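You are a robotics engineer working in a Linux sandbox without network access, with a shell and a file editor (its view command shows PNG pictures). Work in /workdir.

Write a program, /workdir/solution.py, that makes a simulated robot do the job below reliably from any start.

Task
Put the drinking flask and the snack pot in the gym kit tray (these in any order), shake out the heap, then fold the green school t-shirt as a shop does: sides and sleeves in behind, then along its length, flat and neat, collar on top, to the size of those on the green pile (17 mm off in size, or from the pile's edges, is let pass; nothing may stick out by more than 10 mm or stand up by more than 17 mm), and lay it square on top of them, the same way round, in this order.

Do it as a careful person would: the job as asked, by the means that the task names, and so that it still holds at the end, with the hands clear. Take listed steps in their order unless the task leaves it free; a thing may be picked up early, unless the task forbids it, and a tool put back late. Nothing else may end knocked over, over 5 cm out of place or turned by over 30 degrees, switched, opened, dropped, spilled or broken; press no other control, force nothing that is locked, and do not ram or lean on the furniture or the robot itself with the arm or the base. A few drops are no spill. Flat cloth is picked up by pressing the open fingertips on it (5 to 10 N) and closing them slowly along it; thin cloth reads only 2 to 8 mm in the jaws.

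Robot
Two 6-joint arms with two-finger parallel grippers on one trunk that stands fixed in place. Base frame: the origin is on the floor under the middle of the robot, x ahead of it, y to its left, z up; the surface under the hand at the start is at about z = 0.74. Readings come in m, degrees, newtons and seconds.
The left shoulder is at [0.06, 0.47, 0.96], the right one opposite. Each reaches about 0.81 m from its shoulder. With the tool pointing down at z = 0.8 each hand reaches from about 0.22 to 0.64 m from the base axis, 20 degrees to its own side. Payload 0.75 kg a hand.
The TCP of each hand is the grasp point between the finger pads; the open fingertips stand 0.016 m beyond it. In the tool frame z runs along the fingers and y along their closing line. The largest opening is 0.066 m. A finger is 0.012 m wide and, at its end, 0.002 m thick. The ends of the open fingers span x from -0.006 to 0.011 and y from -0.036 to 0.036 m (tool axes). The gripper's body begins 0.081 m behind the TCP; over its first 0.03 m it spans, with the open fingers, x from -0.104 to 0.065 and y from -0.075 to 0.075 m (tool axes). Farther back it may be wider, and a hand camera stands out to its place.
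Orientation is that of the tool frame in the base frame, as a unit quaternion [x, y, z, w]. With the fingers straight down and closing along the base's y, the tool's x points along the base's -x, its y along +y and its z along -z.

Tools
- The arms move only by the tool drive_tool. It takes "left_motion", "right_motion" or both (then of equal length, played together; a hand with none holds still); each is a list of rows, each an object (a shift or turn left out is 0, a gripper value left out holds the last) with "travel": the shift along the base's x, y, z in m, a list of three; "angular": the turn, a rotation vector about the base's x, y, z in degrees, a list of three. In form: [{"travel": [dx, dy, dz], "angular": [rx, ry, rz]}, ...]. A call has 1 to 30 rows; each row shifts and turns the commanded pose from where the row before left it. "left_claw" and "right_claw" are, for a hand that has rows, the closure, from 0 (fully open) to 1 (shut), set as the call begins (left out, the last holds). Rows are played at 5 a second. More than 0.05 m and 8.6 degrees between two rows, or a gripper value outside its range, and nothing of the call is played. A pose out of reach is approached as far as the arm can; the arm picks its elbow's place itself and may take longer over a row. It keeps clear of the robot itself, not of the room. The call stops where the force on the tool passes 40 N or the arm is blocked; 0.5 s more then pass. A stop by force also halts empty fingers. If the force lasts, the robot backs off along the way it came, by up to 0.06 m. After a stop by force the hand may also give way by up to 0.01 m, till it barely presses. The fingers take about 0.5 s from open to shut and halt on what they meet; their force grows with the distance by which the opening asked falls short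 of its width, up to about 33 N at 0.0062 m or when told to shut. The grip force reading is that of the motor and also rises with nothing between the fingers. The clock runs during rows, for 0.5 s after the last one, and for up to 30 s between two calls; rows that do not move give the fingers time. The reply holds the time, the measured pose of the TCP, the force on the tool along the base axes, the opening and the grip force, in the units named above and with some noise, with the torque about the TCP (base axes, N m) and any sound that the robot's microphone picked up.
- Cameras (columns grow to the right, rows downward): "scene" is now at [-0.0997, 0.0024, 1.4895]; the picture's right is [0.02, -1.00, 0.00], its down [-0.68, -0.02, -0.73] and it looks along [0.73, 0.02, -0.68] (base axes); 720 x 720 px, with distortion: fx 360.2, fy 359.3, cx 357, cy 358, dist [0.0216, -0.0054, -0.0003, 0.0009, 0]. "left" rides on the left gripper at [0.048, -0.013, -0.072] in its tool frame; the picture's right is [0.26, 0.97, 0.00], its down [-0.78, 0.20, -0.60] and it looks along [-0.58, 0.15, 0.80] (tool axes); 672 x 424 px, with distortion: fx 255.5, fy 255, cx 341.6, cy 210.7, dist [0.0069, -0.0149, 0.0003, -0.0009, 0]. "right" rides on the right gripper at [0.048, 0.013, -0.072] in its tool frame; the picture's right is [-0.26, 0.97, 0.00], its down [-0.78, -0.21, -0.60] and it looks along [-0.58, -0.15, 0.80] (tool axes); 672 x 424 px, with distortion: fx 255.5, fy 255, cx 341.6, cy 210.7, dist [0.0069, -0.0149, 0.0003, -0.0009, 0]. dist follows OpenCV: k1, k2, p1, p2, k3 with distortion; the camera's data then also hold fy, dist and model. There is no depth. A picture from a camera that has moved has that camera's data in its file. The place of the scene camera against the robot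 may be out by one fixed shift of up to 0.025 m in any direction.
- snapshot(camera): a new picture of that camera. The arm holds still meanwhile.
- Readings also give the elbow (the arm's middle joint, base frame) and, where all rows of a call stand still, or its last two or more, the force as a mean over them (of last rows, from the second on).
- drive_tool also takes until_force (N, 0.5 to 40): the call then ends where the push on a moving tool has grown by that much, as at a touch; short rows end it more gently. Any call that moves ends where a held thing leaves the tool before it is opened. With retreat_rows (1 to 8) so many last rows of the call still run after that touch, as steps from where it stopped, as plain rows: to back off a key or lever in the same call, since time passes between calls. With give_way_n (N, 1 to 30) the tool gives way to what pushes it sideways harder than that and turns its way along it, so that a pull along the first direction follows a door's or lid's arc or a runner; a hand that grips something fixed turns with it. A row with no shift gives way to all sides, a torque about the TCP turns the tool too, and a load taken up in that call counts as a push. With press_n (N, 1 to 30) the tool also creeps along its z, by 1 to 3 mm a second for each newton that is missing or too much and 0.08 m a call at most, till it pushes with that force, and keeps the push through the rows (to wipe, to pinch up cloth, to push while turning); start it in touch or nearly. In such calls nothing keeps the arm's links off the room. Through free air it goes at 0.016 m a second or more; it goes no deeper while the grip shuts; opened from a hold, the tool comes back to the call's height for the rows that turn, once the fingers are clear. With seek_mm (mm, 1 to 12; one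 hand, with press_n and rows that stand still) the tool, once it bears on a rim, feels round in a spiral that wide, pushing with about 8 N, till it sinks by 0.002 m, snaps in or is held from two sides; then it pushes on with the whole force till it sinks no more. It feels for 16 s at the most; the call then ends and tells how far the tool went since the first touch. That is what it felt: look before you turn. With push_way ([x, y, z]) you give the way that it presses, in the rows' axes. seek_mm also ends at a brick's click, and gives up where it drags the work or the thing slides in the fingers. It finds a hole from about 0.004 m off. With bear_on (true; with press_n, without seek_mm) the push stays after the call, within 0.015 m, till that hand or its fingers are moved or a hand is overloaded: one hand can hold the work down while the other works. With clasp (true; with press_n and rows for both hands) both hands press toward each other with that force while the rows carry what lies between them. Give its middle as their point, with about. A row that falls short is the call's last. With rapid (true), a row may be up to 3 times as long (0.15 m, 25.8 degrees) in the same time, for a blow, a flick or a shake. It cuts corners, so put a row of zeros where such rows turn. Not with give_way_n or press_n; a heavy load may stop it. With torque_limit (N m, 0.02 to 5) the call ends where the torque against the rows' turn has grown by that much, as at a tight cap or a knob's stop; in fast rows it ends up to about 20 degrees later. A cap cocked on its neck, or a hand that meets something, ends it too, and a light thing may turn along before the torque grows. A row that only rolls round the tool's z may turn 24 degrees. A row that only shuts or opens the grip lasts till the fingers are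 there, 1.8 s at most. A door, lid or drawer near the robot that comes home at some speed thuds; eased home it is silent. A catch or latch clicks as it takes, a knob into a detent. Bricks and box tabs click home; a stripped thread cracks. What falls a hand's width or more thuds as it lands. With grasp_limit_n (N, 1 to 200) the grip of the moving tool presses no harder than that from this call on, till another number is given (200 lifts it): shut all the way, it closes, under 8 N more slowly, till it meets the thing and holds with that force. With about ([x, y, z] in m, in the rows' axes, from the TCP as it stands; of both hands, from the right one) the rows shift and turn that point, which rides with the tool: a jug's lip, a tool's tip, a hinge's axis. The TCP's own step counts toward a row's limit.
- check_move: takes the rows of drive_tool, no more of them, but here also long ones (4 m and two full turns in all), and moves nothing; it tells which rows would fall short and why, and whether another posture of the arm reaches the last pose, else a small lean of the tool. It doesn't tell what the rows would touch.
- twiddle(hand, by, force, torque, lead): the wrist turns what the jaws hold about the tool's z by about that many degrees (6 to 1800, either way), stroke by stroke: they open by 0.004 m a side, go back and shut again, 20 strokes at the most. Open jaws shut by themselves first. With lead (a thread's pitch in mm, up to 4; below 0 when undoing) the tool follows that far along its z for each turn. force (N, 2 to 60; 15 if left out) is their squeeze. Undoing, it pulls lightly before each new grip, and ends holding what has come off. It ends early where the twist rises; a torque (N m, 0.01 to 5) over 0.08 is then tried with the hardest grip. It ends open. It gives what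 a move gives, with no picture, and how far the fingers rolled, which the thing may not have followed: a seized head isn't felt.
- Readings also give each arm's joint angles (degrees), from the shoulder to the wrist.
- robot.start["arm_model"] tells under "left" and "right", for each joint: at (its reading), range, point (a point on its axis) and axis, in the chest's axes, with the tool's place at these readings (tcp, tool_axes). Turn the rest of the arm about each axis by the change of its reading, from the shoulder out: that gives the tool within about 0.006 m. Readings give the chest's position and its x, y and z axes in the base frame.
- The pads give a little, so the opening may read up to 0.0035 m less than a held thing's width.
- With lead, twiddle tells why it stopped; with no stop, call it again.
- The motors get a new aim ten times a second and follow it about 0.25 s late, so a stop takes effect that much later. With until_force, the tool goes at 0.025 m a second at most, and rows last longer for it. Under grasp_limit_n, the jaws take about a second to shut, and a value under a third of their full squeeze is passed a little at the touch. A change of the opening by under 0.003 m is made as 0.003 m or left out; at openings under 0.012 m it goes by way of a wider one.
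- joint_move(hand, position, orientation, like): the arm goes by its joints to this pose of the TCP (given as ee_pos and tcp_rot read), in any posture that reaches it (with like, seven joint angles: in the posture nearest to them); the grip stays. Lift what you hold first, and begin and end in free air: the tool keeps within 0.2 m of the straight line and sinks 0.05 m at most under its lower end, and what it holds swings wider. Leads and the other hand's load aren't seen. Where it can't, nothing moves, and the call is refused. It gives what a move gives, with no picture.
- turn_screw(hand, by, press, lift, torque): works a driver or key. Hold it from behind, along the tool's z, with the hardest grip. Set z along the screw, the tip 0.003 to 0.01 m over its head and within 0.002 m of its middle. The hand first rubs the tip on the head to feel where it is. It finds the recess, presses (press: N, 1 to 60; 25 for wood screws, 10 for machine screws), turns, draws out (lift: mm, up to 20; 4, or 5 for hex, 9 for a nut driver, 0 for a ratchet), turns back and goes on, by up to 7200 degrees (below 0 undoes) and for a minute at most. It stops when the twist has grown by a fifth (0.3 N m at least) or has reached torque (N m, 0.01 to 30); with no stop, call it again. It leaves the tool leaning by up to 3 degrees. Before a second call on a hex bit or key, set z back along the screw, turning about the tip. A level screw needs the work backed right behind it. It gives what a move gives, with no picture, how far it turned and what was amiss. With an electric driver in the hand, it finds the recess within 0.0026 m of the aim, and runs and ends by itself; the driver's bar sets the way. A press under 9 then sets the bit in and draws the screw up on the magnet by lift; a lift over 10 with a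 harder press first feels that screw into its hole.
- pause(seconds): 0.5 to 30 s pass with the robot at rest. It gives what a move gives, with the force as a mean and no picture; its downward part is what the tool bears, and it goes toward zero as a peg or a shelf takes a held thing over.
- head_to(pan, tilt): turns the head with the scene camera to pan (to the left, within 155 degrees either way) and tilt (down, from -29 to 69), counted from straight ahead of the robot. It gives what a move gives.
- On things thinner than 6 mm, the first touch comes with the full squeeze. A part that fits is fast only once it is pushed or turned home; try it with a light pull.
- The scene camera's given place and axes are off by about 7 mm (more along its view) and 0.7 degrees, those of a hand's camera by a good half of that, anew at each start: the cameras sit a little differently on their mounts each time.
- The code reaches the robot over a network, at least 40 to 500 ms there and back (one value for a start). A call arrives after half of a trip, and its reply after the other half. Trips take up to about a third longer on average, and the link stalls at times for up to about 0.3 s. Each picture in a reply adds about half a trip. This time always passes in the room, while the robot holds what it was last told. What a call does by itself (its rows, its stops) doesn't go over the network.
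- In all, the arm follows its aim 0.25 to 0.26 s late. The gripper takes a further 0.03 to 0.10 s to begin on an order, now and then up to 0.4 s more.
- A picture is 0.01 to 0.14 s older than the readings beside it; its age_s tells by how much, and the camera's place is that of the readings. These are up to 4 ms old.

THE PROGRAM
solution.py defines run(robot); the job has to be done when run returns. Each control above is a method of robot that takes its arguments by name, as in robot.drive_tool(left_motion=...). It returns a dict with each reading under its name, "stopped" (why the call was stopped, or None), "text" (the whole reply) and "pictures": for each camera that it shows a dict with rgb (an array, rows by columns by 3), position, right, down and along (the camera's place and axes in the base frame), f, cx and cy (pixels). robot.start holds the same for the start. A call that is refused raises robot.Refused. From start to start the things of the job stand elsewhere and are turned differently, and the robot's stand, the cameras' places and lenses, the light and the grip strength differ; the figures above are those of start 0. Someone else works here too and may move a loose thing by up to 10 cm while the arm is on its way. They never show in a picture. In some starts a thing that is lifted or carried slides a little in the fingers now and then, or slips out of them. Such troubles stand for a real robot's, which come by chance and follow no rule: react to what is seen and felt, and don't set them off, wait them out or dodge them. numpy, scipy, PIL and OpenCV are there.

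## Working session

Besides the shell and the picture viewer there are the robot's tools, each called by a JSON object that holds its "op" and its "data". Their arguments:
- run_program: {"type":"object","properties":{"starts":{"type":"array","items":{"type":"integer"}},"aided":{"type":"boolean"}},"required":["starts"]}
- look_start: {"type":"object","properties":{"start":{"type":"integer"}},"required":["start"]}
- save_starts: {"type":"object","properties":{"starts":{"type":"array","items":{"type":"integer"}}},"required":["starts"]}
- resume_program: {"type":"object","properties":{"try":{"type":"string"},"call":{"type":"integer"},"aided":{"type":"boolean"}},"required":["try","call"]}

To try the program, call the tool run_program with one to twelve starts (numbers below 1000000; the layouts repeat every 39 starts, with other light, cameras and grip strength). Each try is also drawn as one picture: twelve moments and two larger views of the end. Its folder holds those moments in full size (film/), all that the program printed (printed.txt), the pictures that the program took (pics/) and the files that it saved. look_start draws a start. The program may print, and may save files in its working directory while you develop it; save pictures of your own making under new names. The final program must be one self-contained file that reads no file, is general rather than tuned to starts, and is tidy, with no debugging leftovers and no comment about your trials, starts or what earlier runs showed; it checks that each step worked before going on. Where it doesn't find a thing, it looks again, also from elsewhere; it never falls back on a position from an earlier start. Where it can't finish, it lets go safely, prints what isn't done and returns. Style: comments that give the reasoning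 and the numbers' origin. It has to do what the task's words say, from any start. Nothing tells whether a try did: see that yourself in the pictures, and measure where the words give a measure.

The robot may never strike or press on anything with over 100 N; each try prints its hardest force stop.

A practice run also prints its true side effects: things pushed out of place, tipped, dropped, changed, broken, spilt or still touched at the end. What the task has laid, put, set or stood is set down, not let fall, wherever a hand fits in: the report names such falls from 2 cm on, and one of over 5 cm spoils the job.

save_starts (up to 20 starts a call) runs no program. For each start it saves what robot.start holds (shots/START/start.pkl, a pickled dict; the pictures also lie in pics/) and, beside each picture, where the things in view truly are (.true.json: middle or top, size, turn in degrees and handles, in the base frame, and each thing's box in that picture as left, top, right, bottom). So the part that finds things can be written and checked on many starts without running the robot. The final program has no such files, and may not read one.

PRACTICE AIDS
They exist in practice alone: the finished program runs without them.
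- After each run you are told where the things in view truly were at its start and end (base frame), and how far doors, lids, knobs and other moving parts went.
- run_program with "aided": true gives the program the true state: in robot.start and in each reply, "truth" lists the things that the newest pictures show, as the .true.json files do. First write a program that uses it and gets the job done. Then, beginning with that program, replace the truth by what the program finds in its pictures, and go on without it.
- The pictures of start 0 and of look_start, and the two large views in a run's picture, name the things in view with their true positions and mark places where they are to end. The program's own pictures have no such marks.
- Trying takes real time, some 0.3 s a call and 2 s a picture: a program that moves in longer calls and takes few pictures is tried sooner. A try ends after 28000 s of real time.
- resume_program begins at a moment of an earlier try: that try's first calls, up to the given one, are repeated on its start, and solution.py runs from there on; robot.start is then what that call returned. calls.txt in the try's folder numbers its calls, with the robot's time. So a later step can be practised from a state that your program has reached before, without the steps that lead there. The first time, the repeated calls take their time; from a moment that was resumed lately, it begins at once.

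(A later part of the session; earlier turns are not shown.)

```bash
cd /workdir/dev; cat pile.py job.py bench.py debug.py m1.py e1.py
```

```text
# ----------------------------------------------------------------------------------------------
# Onto the pile
# ----------------------------------------------------------------------------------------------
BOARD_LEFT = -0.165         # y of the board's left edge
MEETING = -0.213            # y of the pile's middle at which both hands work on it, clear of the tray
CHEST = 0.025               # the height of the folded shirt's chest over what it lies on


def push_pile(bench, aside):
    """The right hand's open fingertips push the pile so far to the left. Two points keep it square.
    They have to pass over the board and under the upper shirt, so they feel for the ground first."""
    push = way(bench.pile[2] + 90) * np.sign(aside)
    turn = tool(bench.pile[2] + 90, 25, bearing(push))      # leant, the fingers keep off the shirts on top
    start = bench.pile[:2] - push * (PACKET_WIDE / 2 + FINGER_EDGE + 0.024)
    end, back = start + push * (abs(aside) + 0.024), -turn.apply(UP)
    bench.go({"right": [(at(bench.aim["right"][0], max(bench.aim["right"][0][2] - TABLE, 0.16)), None),
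                        (at(start, 0.015) + back * 0.14, turn), (at(start, 0.015), None)]}, claw=0)
    bench.press(["right"], 3, rows=10)
    height = bench.tip("right")[2] - TABLE + 0.016 - (BOARD if start[1] < BOARD_LEFT else 0)
    bench.go({"right": [(at(start, height + 0.02), None), (at(start, height), None), (at(end, height), None), (None, None)]},
             speed=0.06)
    off = at(end - push * 0.02, height)
    bench.go({"right": [(off, None), (off + back * 0.15, None), (PARK["right"] + (0, -0.1, 0), tool(40))]})


def draw_pile_near(bench):
    """The left arm is too short for the pile, so the pile comes some way to meet it."""
    bench.pile = bench.find("pile", near=(bench.pile, 0.13))
    for attempt in range(4):
        if -0.015 < bench.pile[1] - MEETING < 0.02:
            return
        push_pile(bench, MEETING - bench.pile[1])
        before, bench.pile = bench.pile, bench.find("pile", near=(bench.pile, 0.13))
        bench.pile_drawn += bench.pile[1] - before[1]
    raise Trouble("the pile does not slide")


def push_pile_back(bench):
    """Its outline changes with a third shirt on it, so the print on top tells how far it goes."""
    for attempt in range(4):
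        if bench.pile_drawn < 0.025:        # half of the 5 cm that count as in place
            return
        before = see_pile(bench, PILE_TOP + CHEST)[1]
        push_pile(bench, -bench.pile_drawn)
        gone = see_pile(bench, PILE_TOP + CHEST)[1] - before
        log('BACK', np.round(gone, 3), 'of', round(bench.pile_drawn, 3))  #dbg
        bench.pile, bench.pile_drawn = bench.pile + gone, bench.pile_drawn + gone[1]
    raise Trouble("the pile does not slide back")


def see_packet(bench):
    """Checks the folded shirt. Returns its picture, the pose of its crease, its length, and how far to
    the left of its middle line the sun lies."""
    cloth = see_shirt(bench, 0.012)
    pose, length, widths = cloth.oblong(0)
    sun = in_shirt(pose, see_sun(cloth.view, on_shirt(pose, (length - 0.112, 0)), CHEST))
    log('PACKET', np.round(pose, 3), round(length, 3), np.round(widths, 3), 'sun', np.round(sun - (length, 0), 3), len(cloth.print))  #dbg
    # Its rounded sides make it seem 6 mm wider than it is.
    if abs(length - PACKET_LONG) > 0.025 or np.abs(widths - 0.006 - PACKET_WIDE).max() > 0.025 or abs(sun[1]) > 0.025:
        raise Trouble("the length is not folded neatly")
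    return cloth, pose, length, sun[1]


def grips_pose(bench):
    """Midway between the hands, and the bearing square to them."""
    left, right = bench.spot("left"), bench.spot("right")
    return np.r_[(left + right) / 2, bearing(left - right) - 90]


def lay_on_pile(bench):
    """Both hands draw the folded shirt onto the pile by the corners of its crease, where all layers are
    joined. Its open end trails, so no flap can fall out. Returns the pose that its print should have."""
    see_packet(bench)
    draw_pile_near(bench)
    cloth, pose, length, aside = see_packet(bench)
    below = see_pile(bench, PILE_TOP)[1]
    # With sun over sun the collars agree. Any error in length is shared between the two ends, and 3 mm
    # go towards the lower shirt, which lies a little farther off.
    goal = np.r_[on_shirt(below, ((length - PACKET_LONG) / 2 + 0.003, aside)), below[2]]
    take_hold(bench, corner_grips(cloth, pose, 0.007), 0.054)
    start, half = grips_pose(bench), bench.span() / 2 + 0.004
    skew = start[2] - pose[2]
    end = np.r_[on_shirt(goal, (0.153 - length, in_shirt(pose, start)[1] - aside)), goal[2] + skew]    # 0.153: sun to neck, and the pinch
    log('END', 'below', np.round(below, 3), 'goal', np.round(goal, 3), 'end', np.round(end, 3), 'half', round(half, 3), 'skew', round(skew, 1))  #dbg

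    def follow(stations, speed, lags=dict.fromkeys(HANDS, 0)):
        """Stations are (middle, yaw, height)."""
        carry(bench, {hand: [(at(xy + way(yaw + 90) * half * SIDE[hand], height) - lags[hand], corner_turn(hand, yaw, 22))
                             for xy, yaw, height in stations] for hand in HANDS}, speed=speed)

    # It swings round its open end to beyond the pile, and comes over the far edge askew to miss the tray.
    over, askew = PILE_TOP + 0.045, 42 - end[2]
    follow([(start[:2], start[2], 0.04), (start[:2] + (0.015, -0.07), start[2] + 22, over),
            (on_shirt(end, (0.18, -0.01)), 42, over), (on_shirt(end, (0.12, -0.015)), end[2] + askew * 0.57, over - 0.005),
            (on_shirt(end, (0.065, -0.008)), end[2] + askew * 0.18, over - 0.012),
            (on_shirt(end, (0.025, -0.005)), end[2], PILE_TOP + 0.024)], 0.09)
    for attempt in range(4):
        # The camera's error is the same for both suns. Cloth can be drawn, but hardly pushed.
        sun = see_sun(bench.look(), on_shirt(goal, (0.01, 0)), PILE_TOP + CHEST)
        held, (ahead, left) = grips_pose(bench), -in_shirt(goal, sun)
        turn = end[2] - held[2]
        log('STEER', round(ahead, 4), round(left, 4), round(turn, 1))  #dbg
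        if ahead > -0.004 and abs(left) < 0.004 and abs(turn) < 1.5 or attempt == 3:
            break
        middle = sun + turned(held[:2] - sun, turn) + turned((min(ahead, 0.002), left), goal[2])
        follow([(middle, end[2], PILE_TOP + 0.017)], 0.05, {hand: bench.lag(hand) for hand in HANDS})
    let_go(bench, HANDS, 0.022)
    bench.go({hand: [(bench.aim[hand][0] + np.r_[way(end[2] + 135 * SIDE[hand]) * 0.035, rise], None) for rise in (0.008, 0.08)]
              for hand in HANDS}, speed=0.1)
    bench.go({"left": [(at((0.38, 0.1), 0.13), tool(-90, 35))], "right": [(PARK["right"] + (0, -0.1, 0), tool(0))]}, claw=0); bench.picture("left")  #dbg
    bench.park()
    return goal


def check_on_pile(bench, goal):
    """Print up, square, and nothing hanging over. The pile's own foot seems to stick out by 2 to 3 cm
    on the two sides that face the head."""
    top, found = see_pile(bench, PILE_TOP + CHEST)
    outline = in_shirt(bench.pile, top.outline)
    beyond = np.r_[outline.max(0), -outline.min(0)] - np.tile((PACKET_LONG, PACKET_WIDE), 2) / 2 - (0, 0.02, 0.03, 0)
    log('CHECK', 'print', len(top.print), np.round(in_shirt(goal, found), 3), round(found[2] - goal[2], 1), 'beyond', np.round(beyond, 3)); pile_truth('LAID')  #dbg
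    if np.abs(in_shirt(goal, found)).max() > 0.02 or abs(found[2] - goal[2]) > 12 or beyond.max() > 0.025:
        raise Trouble("the shirt does not lie square on the pile")


# ----------------------------------------------------------------------------------------------
# The job
# ----------------------------------------------------------------------------------------------
def lay_aside(bench):
    """An empty hand makes way. Whatever cloth is held comes down on the bare table and is let go."""
    held = holding(bench)
    if len(held) == 1:
        bench.park([OTHER[held[0]]])
    if held:
        shift = np.array([0, max(-0.08 - min(bench.spot(hand)[1] for hand in held), 0), 0])
        ends = {hand: np.clip(bench.tip(hand) + shift, (0.28, -1, TABLE + 0.1), (0.55, 0.42, 2)) for hand in held}
        bench.move({hand: [(at(bench.tip(hand), end[2] - TABLE), None), (end, None),
                           aloft(hand, end[:2], 0.055, yaw_of(bench.wish[hand]))] for hand, end in ends.items()})
    let_go(bench, HANDS)
    bench.park()


def fetch(bench):
    """If the shirt lies on the pile or elsewhere beyond the left hand, the right one brings it back."""
    try:
        cloth, floor = see_shirt(bench, 0.012), 0.01
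        if loose_ends(cloth):
            return
        spot = from_plan(np.unravel_index(np.argmin(cloth.outside), cloth.mask.shape))      # deepest in the cloth
    except Trouble:
        spot, floor = bench.pile[:2], PILE_TOP + 0.015
    press_on(bench, {"right": (spot, pinch_turn("right", spot, outwards("right", spot)))}, 0.05, floor, 5)
    if shut(bench, ["right"], rows=6):
        carry(bench, {"right": [aloft("right", xy, height) for xy, height in
                                ((spot, 0.15), (spot, 0.56), ((0.38, 0.08), 0.56), ((0.42, 0.08), 0.06))]})
    lay_aside(bench)


def fold_shirt(bench):
    """Cloth that has gone wrong is hard to put right in place, so any failure leads back to a heap."""
    for attempt in range(5):
        try:
            if attempt:
                lay_aside(bench)
                fetch(bench)
                push_pile_back(bench)
            bench.pile = bench.find("pile", near=((0.38, -0.31), 0.15))
            pickle.dump(bench.pile, open('pile.pkl', 'wb'))  #dbg
            hands = shake_out(bench)
            second_side(bench, hands, *first_side(bench, *hands))
            fold_length(bench, *turn_strip(bench, hands[1]))
            check_on_pile(bench, lay_on_pile(bench))
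            return
        except Trouble as trouble:
            print(f"The fold has failed: {trouble}.")
            log('TROUBLE', trouble)  #dbg
            if bench.reply['clock'] > 230: raise  #dbg
    raise Trouble("the shirt would not fold")


def run(robot):
    bench = Bench(robot)
    steps = [("calibrate the head camera", Bench.calibrate),
             ("put the flask and the snack pot in the tray", stow),
             ("shake out the shirt, fold it and lay it on the pile", fold_shirt),
             ("push the pile back to its place", push_pile_back)]
    for number, (_, step) in enumerate(steps):
        try:
            step(bench)
            pickle.dump((bench.fix, bench.offset, bench.balance, bench.hand_balance, bench.mount), open('cal.pkl', 'wb'))  #dbg
        except Trouble as trouble:
            print(f"Stopped, as {trouble}. Not done: " + "; ".join(task for task, _ in steps[number:]) + ".")
            try:
                lay_aside(bench)
            except Trouble as further:
                print(f"The hands have not made way, as {further}.")
            return
    inspect(bench)  #dbg
    print("Done.")


# ----------------------------------------------------------------------------------------------
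# The robot at its table
# ----------------------------------------------------------------------------------------------
PARK = {"left": at((0.33, 0.40), 0.22), "right": at((0.33, -0.42), 0.22)}   # hides nothing from the head
BOARD_SIDE = ((0.52, -0.28), 0.28)      # where the right hand can work: middle and radius
FOUND = 0.35                            # least outline fit; things in full view reach 0.5 to 0.9


def closure(opening):
    return 1 - min(opening / 0.066, 1)


class Bench(Arms):
    """The arms together with the head camera, which is calibrated on their own fingertips."""

    def __init__(self, robot):
        super().__init__(robot)
        self.fix, self.balance = np.zeros(6), np.ones(3)       # the head camera's error and colour cast
        self.mount, self.hand_balance = 0.0, np.ones(3)         # the same for the right hand's camera
        self.pile, self.pile_drawn = None, 0.0      # its pose, and how far it has been pushed to the left

    def look(self):
        return View(self.picture("scene"), self.fix)

    def lag(self, hand):
        """How far the soft arm rests from its command."""
        return self.tip(hand) - self.aim[hand][0]

    def go(self, paths, **options):
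        """A move that has to arrive."""
        stop = self.move(paths, **options)
        if stop:
            raise Trouble(f"a move was stopped: {stop}")

    def spot(self, hand):
        return self.tip(hand)[:2]

    def span(self):
        return np.linalg.norm(self.spot("left") - self.spot("right"))

    def press(self, hands, force, rows, **options):
        """Feels down for what is below. The command creeps on under the tips, by 1 mm for 1.2 N."""
        stop = self.move({hand: [(None, None)] for hand in hands}, rows=[rows],
                         press_n=force, push_way=[0, 0, -1], **options)
        for hand in hands:
            self.aim[hand] = (np.r_[self.aim[hand][0][:2], self.tip(hand)[2] - force / 1200], self.aim[hand][1])
        return stop

    def grip(self, hands, opening, rows=4):
        """The rows move by a hair: in still ones the robot waits up to 5 s on fingers that creep."""
        return self.move({hand: [(self.aim[hand][0] - UP * 0.0011 * (1 - row % 2), None) for row in range(rows)]
                          for hand in hands}, claw=closure(opening))

    def park(self, hands=HANDS):
        """Straight up off whatever is below, then aside. The way point between them makes a wrist that
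        is wound up by half a turn or more go back the way it came."""
        paths = {}
        for hand in hands:
            tip, turn = self.aim[hand]
            above, (_, _, roll, _, spin) = at(tip, max(tip[2] - TABLE, 0.14)), posture(hand, tip, turn)
            unwound = turn * Rotation.from_euler("z", -(roll + spin) / 2, degrees=True)
            paths[hand] = [(above, None), ((above + PARK[hand]) / 2, blend(unwound, tool(), 0.25)), (PARK[hand], tool())]
        self.go(paths, claw=0)

    def calibrate(self):
        """The head camera's data are out by up to 5 cm on the table. The fingertips, held just over
        its bare parts, near and far, tie the picture to the arms."""
        self.reply = self.robot.head_to(pan=0, tilt=45)
        stations = [{"left": (0.29, 0.37), "right": (0.28, -0.10)}, {"left": (0.56, 0.38), "right": (0.47, -0.12)}]
        facing = tool(0, -15)       # leant towards the head, the fingers are seen at full length
        shots = []
        for aside in (0, 0.02, -0.02):
            for station in stations:
                self.go({hand: [(at(self.aim[hand][0], max(self.aim[hand][0][2] - TABLE, 0.15)), None),
                                (at(np.add(xy, (-abs(aside), aside)), 0.15), facing),
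                                (at(np.add(xy, (-abs(aside), aside)), 0.02), None)]
                         for hand, xy in station.items()}, claw=0)
                picture = self.picture("scene")
                shots += [(hand, View(picture), self.tip(hand), self.turn(hand), self.opening(hand)) for hand in HANDS]
            sightings = see_fingertips(shots)
            if len(sightings) >= 4:
                fix, offset, misses = fit_camera(picture, sightings)
                if np.sum(misses < 2) >= 4:
                    self.fix, self.offset, self.balance = fix, offset, table_grey(View(picture, fix))
                    close = self.hand_view()
                    self.hand_balance = table_grey(close)
                    self.mount = finger_gap_offset(close, self.tip("right"), self.turn("right"))
                    for hand in HANDS:
                        self.aim[hand] = (self.aim[hand][0] + offset[hand], self.aim[hand][1])
                    return
        raise Trouble("the head camera does not find the fingertips")

    def hand_view(self):
        """From the right hand. Its camera sits up to a centimetre off its given place."""
        return View(self.picture("right"), np.r_[self.offset["right"] - self.turn("right").apply((0, self.mount, 0)), 0, 0, 0])

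    def find(self, name, view=None, near=BOARD_SIDE, least=FOUND):
        """The pose of a solid thing. What the head misses, hidden or washed out by the light, the right
        hand's camera looks for too. Then the arms move, and both look again."""
        for station in (at((0.50, -0.28), 0.17), PARK["right"], at((0.46, -0.15), 0.2), None):
            view = view or self.look()
            pose, fit = locate(view, self.balance, name, *near)
            if fit > (FOUND if bleached(self.balance) else least):
                return pose
            close = self.hand_view()
            pose, fit = locate(close, self.hand_balance, name, *near)
            if fit > FOUND:
                # That camera's aim is out by some degrees; the tray, seen by both, tells how much.
                (here, first), (there, second) = (locate(*camera, "tray", *BOARD_SIDE)
                                                  for camera in ((view, self.balance), (close, self.hand_balance)))
                agreed = min(first, second) > FOUND and np.linalg.norm(here[:2] - there[:2]) < 0.04
                return pose + (here - there) * agreed
            if station is not None:
                self.go({hand: [(self.aim[hand][0] + UP * 0.05, None), end]
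                         for hand, end in zip(HANDS, ((PARK["left"], tool()), (station, tool(0, 10))))})
            view, near = None, BOARD_SIDE
        raise Trouble(f"the {name} is not to be seen")

    def see_from_hand(self, colour, around):
        """Where the right hand's camera sees the middle of this colour, near the point `around` and on
        its level; None if it doesn't."""
        view = self.hand_view()
        ground = np.asarray(around) + np.c_[square(0.06, 0.002), np.zeros(61 * 61)]
        weights = view.sample(likeness(view, self.hand_balance, *colour), ground[None])[0]
        return weights @ ground / weights.sum() if weights.sum() > 60 else None

# ---- development only
import os, time, pickle, sys
START=int(os.getcwd().split('start')[-1].split('_')[0]) if 'start' in os.path.basename(os.getcwd()) else 0
_T0=time.time(); _LOG=open('log.txt','a') if 'runs' in os.getcwd() else sys.stdout
TRUTH=[None]; PICS=[]
def log(*a):
    print(*a,file=_LOG,flush=True)
def truth(name='green school t-shirt'):
    t=[x for x in (TRUTH[0] or []) if x['name']==name]
    return t[0] if t else None
_move=Arms.move; _pic=Arms.picture; _NCALL=[0]
def _caller():
    f=sys._getframe(2)
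    while f.f_code.co_name in('go','carry','follow'): f=f.f_back
    return f
def _lmove(s,paths,*a,**k):
    stop=_move(s,paths,*a,**k); r=s.reply
    o='[%4.0f|%5.1f] %s'%(time.time()-_T0,r['clock'],(_caller()).f_code.co_name[:12].ljust(12))
    for h in paths:
        z=s.turn(h).apply(UP)
        o+=' %s %s e=%s l=%.0f F=%s w=%.1f'%(h[0].upper(),np.round(s.tip(h),3),np.round((s.tip(h)-s.aim[h][0])*1000).astype(int),np.degrees(np.arccos(min(-z[2],1))),np.round(r[h+'_contact_force']).astype(int),r[h+'_width']*1000)
    ex=[l for l in r['text'].split('\n') if not l.startswith(('left_','right_','clock','chest','head','left joints allow','right joints allow','stops so far'))]
    log(o,*ex); _state(s)
    return stop
def _lpic(s,camera):
    r=s.robot.snapshot(camera=camera); TRUTH[0]=r.get('truth') or TRUTH[0]; t=truth()
    f=sorted(x for x in os.listdir('pics') if x.endswith(camera+'.png'))
    f=f[-1] if f else '?'
    log('  pic',f,*((t['own_corners'],t.get('neck'),'open',t['lies_open'],'top',t['top_z']) if t and camera=='scene' else ()))
    PICS.append(dict(file=f,reply={k:v for k,v in s.reply.items() if k not in('pictures','truth')},truth=TRUTH[0],aim={h:(s.aim[h][0],s.aim[h][1].as_quat()) for h in HANDS},wish={h:s.wish[h].as_quat() for h in HANDS}))
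    pickle.dump(PICS,open('pics.pkl','wb')); _state(s)
    return r['pictures'][camera]
Arms.move=_lmove; Arms.picture=_lpic

_locate=locate
def locate(view,balance,name,near,within):
    p,q=_locate(view,balance,name,near,within)
    N={'pot':'snack pot','flask':'drinking flask','tray':'gym kit tray','pile':'folded green t-shirt'}
    t=truth(N.get(name))
    log('  locate',name,np.round(p,3),'q=%.2f'%q,*(('err',np.round((p[:2]-t['centre'][:2])*1000)) if t else ()))
    return p,q
def guarded(f):
    def run(robot):
        try: f(robot)
        except Exception as e:
            import traceback; log(traceback.format_exc()); print('ERR',repr(e)[:100])
    return run
def resumed(robot,run_dir):
    """dev: a Bench in the state of an earlier run at this moment"""
    d='/workdir/runs/'+run_dir; now=robot.start['clock']; log('resume at',now,sorted(robot.start)[:4])
    b=Bench(robot)
    b.fix,b.offset,b.balance,b.hand_balance,b.mount=(pickle.load(open(d+"/cal.pkl","rb"))+(0,))[:5]
    pickle.dump((b.fix,b.offset,b.balance,b.hand_balance),open('cal.pkl','wb'))
    if os.path.exists(d+'/pile.pkl'): b.pile=pickle.load(open(d+'/pile.pkl','rb')); pickle.dump(b.pile,open('pile.pkl','wb'))
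    if os.path.exists(d+'/states.pkl'): S=pickle.load(open(d+'/states.pkl','rb'))
    else: S=[dict(p,clock=p['reply']['clock']) for p in pickle.load(open(d+'/pics.pkl','rb'))]
    p=[p for p in S if p['clock']<=now+0.05][-1]
    for h in HANDS:
        b.aim[h]=(p['aim'][h][0],Rotation.from_quat(p['aim'][h][1])); b.wish[h]=Rotation.from_quat(p['wish'][h]) if 'wish' in p else b.aim[h][1]
    STATES.append(p)
    return b
STATES=[]
def _state(s):
    STATES.append(dict(clock=s.reply['clock'],aim={h:(s.aim[h][0],s.aim[h][1].as_quat()) for h in HANDS},wish={h:s.wish[h].as_quat() for h in HANDS}))
    pickle.dump(STATES,open('states.pkl','wb'))
def pile_truth(tag):
    for t in TRUTH[0] or []:
        if t['name']=='green school t-shirt': log(tag,'shirt',t['centre'],t['corners'],t['top_z'])
    log(tag,'pile',[(t['centre'],t['yaw']) for t in TRUTH[0] or [] if t['name']=='folded green t-shirt'])

def inspect(b):
    b.go({'right':[(at(b.pile[:2]+(-0.01,-0.013),0.27),tool(0,-22)),(None,None),(None,None)]},claw=0); b.picture('right')
    b.park(['right']); b.look(); pile_truth('END')

run=guarded(run)

def run(robot):
    b=resumed(robot,'028_start46')
    b.park()
    cloth,pose,length=see_strip(b,180)
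    slide_strip(b,pose,-1)
    cloth,pose,length=see_strip(b,180)
    fold_length(b,pose,corner_grips(cloth,from_other_end(pose,length),0.021))
    check_on_pile(b,lay_on_pile(b))
    push_pile_back(b)
    inspect(b)
run=guarded(run)
```

```bash
cd /workdir/dev; cat cloth.py handle.py
```

```text
# ----------------------------------------------------------------------------------------------
# Seeing the shirt
# ----------------------------------------------------------------------------------------------
CELL = 0.002
PLAN = np.stack(np.meshgrid(np.arange(0.19, 0.93, CELL), np.arange(-0.46, 0.52, CELL), indexing="ij"), -1)


def from_plan(cells):
    return PLAN[0, 0] + np.asarray(cells, float) * CELL


def to_plan(points):
    return (np.asarray(points, float) - PLAN[0, 0]) / CELL


def resampled(ring, step):
    """Evenly spaced points round a closed outline."""
    ring = np.vstack([ring, ring[:1]])
    run = np.r_[0, np.cumsum(np.linalg.norm(np.diff(ring, axis=0), axis=1))]
    return np.stack([np.interp(np.arange(0, run[-1], step), run, part) for part in ring.T], -1)


# The flat shirt, measured in the head's picture: (up from the hem, to the left of the middle line).
# Hem corner, armpit, the sleeve's two corners, shoulder and the neck's point.
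HALF = np.array([(0, 0.154), (0.24, 0.158), (0.232, 0.198), (0.322, 0.255), (0.376, 0.147), (0.42, 0.051)])
SHIRT_LONG = HALF[-1, 0]
EDGE = resampled(np.vstack([HALF, (0.40, 0), HALF[::-1] * (1, -1)]), 0.004)
# The corners that it is handled by, each with a point 3 cm in along the corner's bisector.
CORNERS = {(name, side): np.array([tip, tip + 0.03 * way(inwards)]) * (1, side) for side in (1, -1)
           for name, tip, inwards in (("hem", HALF[0], -45), ("sleeve", HALF[3], -105))}


def printed(green, rgb):
    """The yellow sun and the white letters: holes in the green that hold far more red than it does."""
    cloth = green > 0.5
    red = rgb[..., 0].astype(float)
    return ndimage.binary_fill_holes(cloth) & ~cloth & (red > min(2 * np.median(np.r_[red[cloth], 0]) + 20, 235))


class Cloth:
    """The shirt as the head sees it, drawn from straight above as if it were `height` thick."""

    def __init__(self, view, balance, pile, height, on_pile=False):
        """The pile is blanked out; with `on_pile`, all but the pile and 10 cm around it."""
        ground, margin = np.dstack([PLAN, np.full(PLAN.shape[:2], TABLE + height)]), 0.2 if on_pile else 0.02
        hull = cv2.convexHull(view.pixel(placed(box(PILE_LONG + margin, PILE_WIDE + margin, 0, PILE_TALL), pile)).astype(np.int32))
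        green = likeness(view, balance, *GREEN)
        green *= cv2.fillConvexPoly(np.zeros_like(green), hull, 1) == on_pile
        self.view, green = view, view.sample(green, ground)
        parts, count = ndimage.label(ndimage.binary_closing(green > 0.5, iterations=2))
        sizes = np.bincount(parts.ravel(), minlength=2)[1:]
        self.mask = ndimage.binary_fill_holes(parts == 1 + np.argmax(sizes))
        self.area = self.mask.sum() * CELL ** 2
        if self.area < 0.008:
            raise Trouble("the shirt is not to be seen")
        self.points = PLAN[self.mask]
        self.outside = (ndimage.distance_transform_edt(~self.mask) - ndimage.distance_transform_edt(self.mask)) * CELL
        self.middle = self.points.mean(0)
        self.print = PLAN[printed(green, view.sample(view.rgb, ground)) & self.mask]
        outline = max(cv2.findContours(self.mask.astype(np.uint8), cv2.RETR_EXTERNAL, cv2.CHAIN_APPROX_NONE)[0], key=len)
        self.outline = resampled(ndimage.gaussian_filter1d(from_plan(outline[:, 0, ::-1]), 1.5, axis=0, mode="wrap"), CELL)

    def inwards(self, point, radius=0.04):
        """From a point of the outline into the cloth."""
        return unit(self.points[np.linalg.norm(self.points - point, axis=1) < radius].mean(0) - point)

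    def corners(self, radius=0.04):
        """The outline's points where the cloth fills under 140 degrees of a circle round them."""
        disc = cv2.getStructuringElement(cv2.MORPH_ELLIPSE, (2 * round(radius / CELL) + 1,) * 2).astype(np.float32)
        filled = cv2.filter2D(self.mask.astype(np.float32), -1, disc / disc.sum())
        angles = 360 * ndimage.map_coordinates(filled, to_plan(self.outline).T, order=1)
        sharpest = (angles == ndimage.minimum_filter1d(angles, 31, mode="wrap")) & (angles < 140)
        return self.outline[sharpest], angles[sharpest]

    def tips(self, point):
        """The outline's points that lie farther from `point` than their neighbours, farthest first."""
        far = np.linalg.norm(self.outline - point, axis=1)
        peaks = np.flatnonzero(far == ndimage.maximum_filter1d(far, 41, mode="wrap"))
        return self.outline[peaks[np.argsort(-far[peaks])]]

    def corner_near(self, tip, inner):
        """The outline's corner that is expected at `tip`, pointing away from `inner`; or None."""
        near = self.outline[np.linalg.norm(self.outline - tip, axis=1) < 0.035]
        return near[np.argmax(near @ (tip - inner))] if len(near) else None

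    def pose_from_grips(self, left, right):
        """Laid down from two grips, the shirt lies doubled along the line between them. The pair of
        points on its edge that best explains the outline tells which part lies where. Returns
        the pose of the part that reaches farthest towards the robot, and the mean misfit."""
        span, across = np.linalg.norm(left - right), unit(left - right)
        bins = np.arange(0.07, span - 0.04, 0.01)

        def free_edge(points, start, line):
            edge = np.zeros(len(bins) + 1)
            np.maximum.at(edge, np.digitize((points - start) @ line, bins), np.abs(beside(points, start, line)))
            return edge[1:-1]

        def misfit(pair):
            line = unit(pair[0] - pair[1])
            gaps = free_edge(EDGE, pair.mean(0) - line * span / 2, line) - seen
            # The crease may have rolled by some 2 cm either way.
            return np.minimum(np.abs(gaps - np.clip(np.median(gaps), -0.02, 0.03)), 0.03).mean()

        seen = free_edge(self.points, right, across)
        grips = np.array([point + unit((0.22, 0) - point) * 0.018 for point in EDGE[::2]])
        pairs = [np.array([first, second]) for first in grips[grips[:, 1] >= 0] for second in grips
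                 if -0.025 < np.linalg.norm(first - second) - min(span, 0.48) < 0.05]
        pair = min(pairs, key=misfit)
        error, depths = misfit(pair), beside(EDGE, pair[1], unit(pair[0] - pair[1]))
        if depths.max() > -depths.min():
            pair = pair * (1, -1)
        yaw = bearing(across) - bearing(pair[0] - pair[1])
        pose = np.r_[(left + right) / 2 - turned(pair.mean(0), yaw), yaw]
        return self.fit(pose, EDGE[beside(on_shirt(pose, EDGE), right, across) < -0.06]), error

    def gaps(self, points):
        """How far these points lie outside the cloth."""
        return ndimage.map_coordinates(self.outside, to_plan(points).T, order=1, mode="nearest")

    def fit(self, pose, edge=EDGE):
        """The pose near this one that lays these points of the flat shirt's edge on the outline."""
        for scale in (0.02, 0.005):
            pose = pose + optimize.least_squares(lambda step: self.gaps(on_shirt(pose + step, edge)), np.zeros(3),
                                                 loss="cauchy", f_scale=scale, x_scale=(0.01, 0.01, 3)).x
        return pose

    def nearest(self, point):
        return self.outline[np.argmin(np.linalg.norm(self.outline - point, axis=1))]

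    def sides(self, pose, stations):
        """How far the cloth reaches to the right and left of the pose's line, at each station along it."""
        along, aside = in_shirt(pose, self.points).T
        bands = [aside[np.abs(along - station) < 0.012] for station in stations]
        return np.array([(band.min(), band.max()) if len(band) else (0, 0) for band in bands]) + (-CELL / 2, CELL / 2)

    def rear(self, pose):
        """Where along the pose's line the cloth begins. A corner that stands up seems to lie farther off,
        so the middle one of five measures counts."""
        along, aside = in_shirt(pose, self.points).T
        return np.median([np.min(along[np.abs(aside - band) < 0.01], initial=along.mean())
                          for band in np.linspace(-0.06, 0.06, 5)]) - CELL / 2

    def oblong(self, yaw):
        """The shirt with its sides folded in, its collar roughly towards `yaw`: the pose of the middle of
        its straight end, its length, and its widths from that end to the collar."""
        pose = np.r_[self.middle, yaw]
        for _ in range(3):
            first, last = self.rear(pose), np.percentile(in_shirt(pose, self.points)[:, 0], 99.9)
            stations = np.linspace(first + 0.04, last - 0.04, 7)
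            sides = self.sides(pose, stations)
            slope, aside = np.polyfit(stations - first, sides.mean(1), 1)
            pose = np.r_[on_shirt(pose, (first, aside)), pose[2] + math.degrees(slope)]
        return pose, last - first, sides[:, 1] - sides[:, 0]


def beside(points, start, line):
    """How far the points lie to the right of this line."""
    return (points - start) @ (line[1], -line[0])


def on_shirt(pose, points):
    """Where points of the flat shirt lie; its pose is the middle of the hem and the collar's bearing."""
    return pose[:2] + np.asarray(points) @ np.array([way(pose[2]), way(pose[2] + 90)])


def in_shirt(pose, points):
    return (np.asarray(points)[..., :2] - pose[:2]) @ np.array([way(pose[2]), way(pose[2] + 90)]).T


def from_other_end(pose, length):
    return np.r_[on_shirt(pose, (length, 0)), wrap(pose[2] + 180)]


def see_shirt(bench, height=0.005):
    return Cloth(bench.look(), bench.balance, bench.pile, height)


def see_sun(view, near, height):
    """The middle of the sun on the chest, within 4 cm of `near`. Strong light bleaches its yellow, so it
    is known as a disc, 52 mm across, that holds more red than the cloth beside and beyond it."""
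    def patch(reach):
        ahead, aside = np.arange(-0.024 - reach, 0.0365 + reach, 0.001), np.arange(-0.036 - reach, 0.0365 + reach, 0.001)
        return np.stack(np.meshgrid(ahead, aside, indexing="ij"), -1)

    disc, around = ramp(-np.linalg.norm(patch(0), axis=2), -0.028, -0.024), patch(0.04) + near
    red = view.sample(view.rgb, np.dstack([around, np.full(around.shape[:2], TABLE + height)]))[..., 0]
    fits = cv2.matchTemplate(red.astype(np.float32), disc.astype(np.float32), cv2.TM_CCOEFF_NORMED)
    log('  sun', round(float(fits.max()), 2))  #dbg
    if fits.max() < 0.55:
        raise Trouble("the print on the chest does not show")
    return near - 0.04 + np.array(np.unravel_index(fits.argmax(), fits.shape)) * 0.001


def see_pile(bench, height):
    """The top of the pile, if it is so high, and the pose of its print: the sun's middle, and the
    bearing square to the letters. That tells of the top shirt alone, where the outline mixes them all."""
    top = Cloth(bench.look(), bench.balance, bench.pile, height, on_pile=True)
    if len(top.print) < 400:        # of 1450 cells
        raise Trouble("no print shows on top of the pile")
    sun = see_sun(top.view, top.print.mean(0) + way(bench.pile[2]) * 0.033, height)
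    letters = top.print[np.linalg.norm(top.print - sun, axis=1) > 0.032]
    if len(letters) < 200:
        raise Trouble("the letters on top of the pile are hidden")
    return top, np.r_[sun, wrap(bearing(np.linalg.eigh(np.cov(letters.T))[1][:, 0]), 180)]


# ----------------------------------------------------------------------------------------------
# Handling cloth
# ----------------------------------------------------------------------------------------------
NEAR_EDGE = 0.25        # nearer than this, an upright gripper would meet the robot's own platform
PINCH_REACH = 0.70      # from the shoulder; farther out the fingers lean too much for a firm pinch
HOLDS, FIRM = 0.0008, 0.0015    # empty jaws read 0, a pinch of front and back together 1.9 mm or more
PINCH, INSET = 0.04, 0.016      # the opening for a pinch, and how far in from the edge its middle lies
ASIDE = {"left": (0.33, 0.36), "right": (0.33, -0.32)}      # from here the hands hide none of the shirt
WIDEST = 0.495          # between two grips: the shirt's diagonal, less what the fingers take
# The hands' stations (x, height) that hang the shirt up, and that lay it with its lower end near or far.
HANG = (0.42, 0.46)
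LAY_NEAR = [(0.26, 0.42), (0.28, 0.32), (0.37, 0.18), (0.49, 0.07), (0.605, 0.012)]
LAY_FAR = [(0.63, 0.42), (0.61, 0.32), (0.52, 0.18), (0.40, 0.07), (0.28, 0.012)]


def in_reach(hand, xy):
    return xy[0] > NEAR_EDGE and np.linalg.norm(xy - SHOULDER[hand][:2]) < PINCH_REACH


def pinch_turn(hand, xy, yaw):
    """The tool's turn for a pinch: both fingertips level, closing as nearly across `yaw` as the
    reach allows."""
    out = outwards(hand, xy)
    options = [(abs(wrap(out + aside - yaw, 180)) + 0.2 * abs(aside) + lean + 2 * max(lean - 30, 0), out + aside, lean)
               for aside in range(-90, 91, 6) for lean in range(0, 51, 2)]
    for _, yaw, lean in sorted(options):
        if xy[0] > NEAR_EDGE + 0.002 * lean * way(yaw)[0]:
            turn = tool(yaw, lean)
            if all(reachable(hand, at(xy, height), turn) for height in (-0.01, 0.02)):
                return turn
    raise Trouble("the cloth is out of reach")


def press_on(bench, poses, opening, floor, force):
    """Presses the open fingertips on the cloth. poses: {hand: (xy, turn)}."""
    bench.go({hand: [(at(bench.aim[hand][0], max(bench.aim[hand][0][2] - TABLE, 0.07)), None),
                     (at(xy, floor + 0.09), turn), (at(xy, floor + 0.03), None)] for hand, (xy, turn) in poses.items()},
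             claw=closure(opening))
    # The tips touch at a reading up to 7 mm off the table's height, so the last bit goes by feel.
    bench.move({hand: [(at(xy, floor + 0.008) - bench.lag(hand), None)] for hand, (xy, _) in poses.items()}, speed=0.06)
    bench.press(poses, force, rows=5)


def shut(bench, hands, rows=3):
    """Returns the hands that then hold cloth."""
    for attempt in range(3):
        bench.grip(hands, 0, rows)
        if all(bench.opening(hand) < 0.02 for hand in hands):
            break
    return [hand for hand in holding(bench, hands) if bench.opening(hand) > FIRM]


def take_hold(bench, grips, opening=PINCH):
    """Pinches the cloth's edge. grips: {hand: (point on the edge, way inwards, the tool's turn or just its
    yaw)}. A hand that gets too little tries again: wider, harder and a little farther in."""
    for attempt in range(3):
        poses = {}
        for hand, (point, inwards, turn) in grips.items():
            spot = point + inwards * (INSET + 0.004 * attempt)
            poses[hand] = (spot, turn if isinstance(turn, Rotation) else pinch_turn(hand, spot, turn))
        press_on(bench, poses, opening + 0.005 * attempt, 0, 5.5 + attempt)
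        got = shut(bench, grips, rows=6)
        grips = {hand: grip for hand, grip in grips.items() if hand not in got}
        if not grips:
            return
        log('MISSED', list(grips))  #dbg
        bench.move({hand: [(bench.tip(hand) + UP * 0.02, None)] for hand in grips})     # pressed down, fingers jam
        let_go(bench, grips)
    raise Trouble("the fingers get no hold of the cloth")


def tip_grip(cloth, point):
    inwards = cloth.inwards(point)
    return point, inwards, bearing(inwards)


def holding(bench, hands=HANDS):
    return [hand for hand in hands if HOLDS < bench.opening(hand) < 0.025]


def carry(bench, paths, **options):
    """A move at whose end all its hands must still hold the cloth."""
    bench.go(paths, **options)
    if len(holding(bench, paths)) < len(paths):
        raise Trouble("the shirt has slipped from the fingers")


def let_go(bench, hands, opening=0.03):
    for attempt in range(4):            # a gripper may start late
        hands = [hand for hand in hands if bench.opening(hand) < opening - 0.004]
        if hands:
            bench.grip(hands, opening + 0.001 * attempt, rows=3)


def wipe_off(bench, ways, ends, rise=0.02):
    """The fingers open a little and leave sideways, which lays down the cloth that stood between them."""
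    let_go(bench, HANDS, 0.016)
    bench.go({hand: [(bench.aim[hand][0] + np.r_[ways[hand] * 0.025, height], None) for height in (rise, 0.08)] + [ends[hand]]
              for hand in HANDS})


def aloft(hand, xy, height, yaw=None):
    """A way point whose tool leans outwards the more the higher and farther it is, which keeps the
    wrist bent by some 35 degrees and the elbow well short of straight."""
    lean = 115 * height + 120 * max(np.linalg.norm(xy - SHOULDER[hand][:2]) - 0.52, 0)
    return at(xy, height), tool(outwards(hand, xy) if yaw is None else yaw, lean, outwards(hand, xy))


def abreast(ys, stations, yaws=None):
    """Paths through the stations (x, height) that keep each hand at its y."""
    return {hand: [aloft(hand, (x, ys[hand]), height, yaws and yaws[hand]) for x, height in stations] for hand in HANDS}


def lift(bench, paths):
    carry(bench, {hand: [(bench.aim[hand][0] + UP * 0.09, None)] + path for hand, path in paths.items()})


def shake(bench, ends, times=1):
    """Jerks the hanging shirt down and up again, to the way points {hand: end}."""
    carry(bench, {hand: [(tip - UP * 0.1, turn), (None, None), (tip, None), (None, None)] * times
                  for hand, (tip, turn) in ends.items()}, speed=0.7, rapid=True)


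def see_sag(bench):
    """How far the middle of the cloth's upper edge hangs below the hands."""
    view = bench.look()
    share, drop = np.meshgrid(np.linspace(0.3, 0.7, 50), np.arange(0, 0.22, 0.005))
    sheet = bench.tip("right") + (bench.tip("left") - bench.tip("right")) * share[..., None] - UP * drop[..., None]
    cloth = ndimage.uniform_filter(view.sample(likeness(view, bench.balance, *GREEN), sheet), 5) > 0.55
    return np.percentile(cloth.argmax(0), 70) * 0.005


def hang_taut(bench, right_y, yaws=None):
    """Both hands lift the shirt and shake it out. The pull is far too small to be felt, so they part
    by the slack that the sag of its upper edge shows. Returns the y of each hand."""
    ys = {"right": right_y, "left": right_y + bench.span() + 0.01}
    lift(bench, abreast(ys, [HANG], yaws))
    for attempt in range(4):
        shake(bench, {hand: path[0] for hand, path in abreast(ys, [HANG], yaws).items()})
        sag, span = see_sag(bench), ys["left"] - right_y
        log('SAG', round(sag, 3), 'span', round(span, 3))  #dbg
        if sag < 0.018 or span > WIDEST - 0.005:
            break
        ys["left"] += min(2.4 * sag ** 2 / span + 0.005, 0.06, WIDEST - span)     # a sagging rope's slack
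    return ys


def spread(bench, paths):
    """Swings the hanging shirt out, so that its lower end lands first, and draws it flat."""
    carry(bench, paths, speed=0.7, rows=[2, 2, 2, 3, 4], rapid=True)
```

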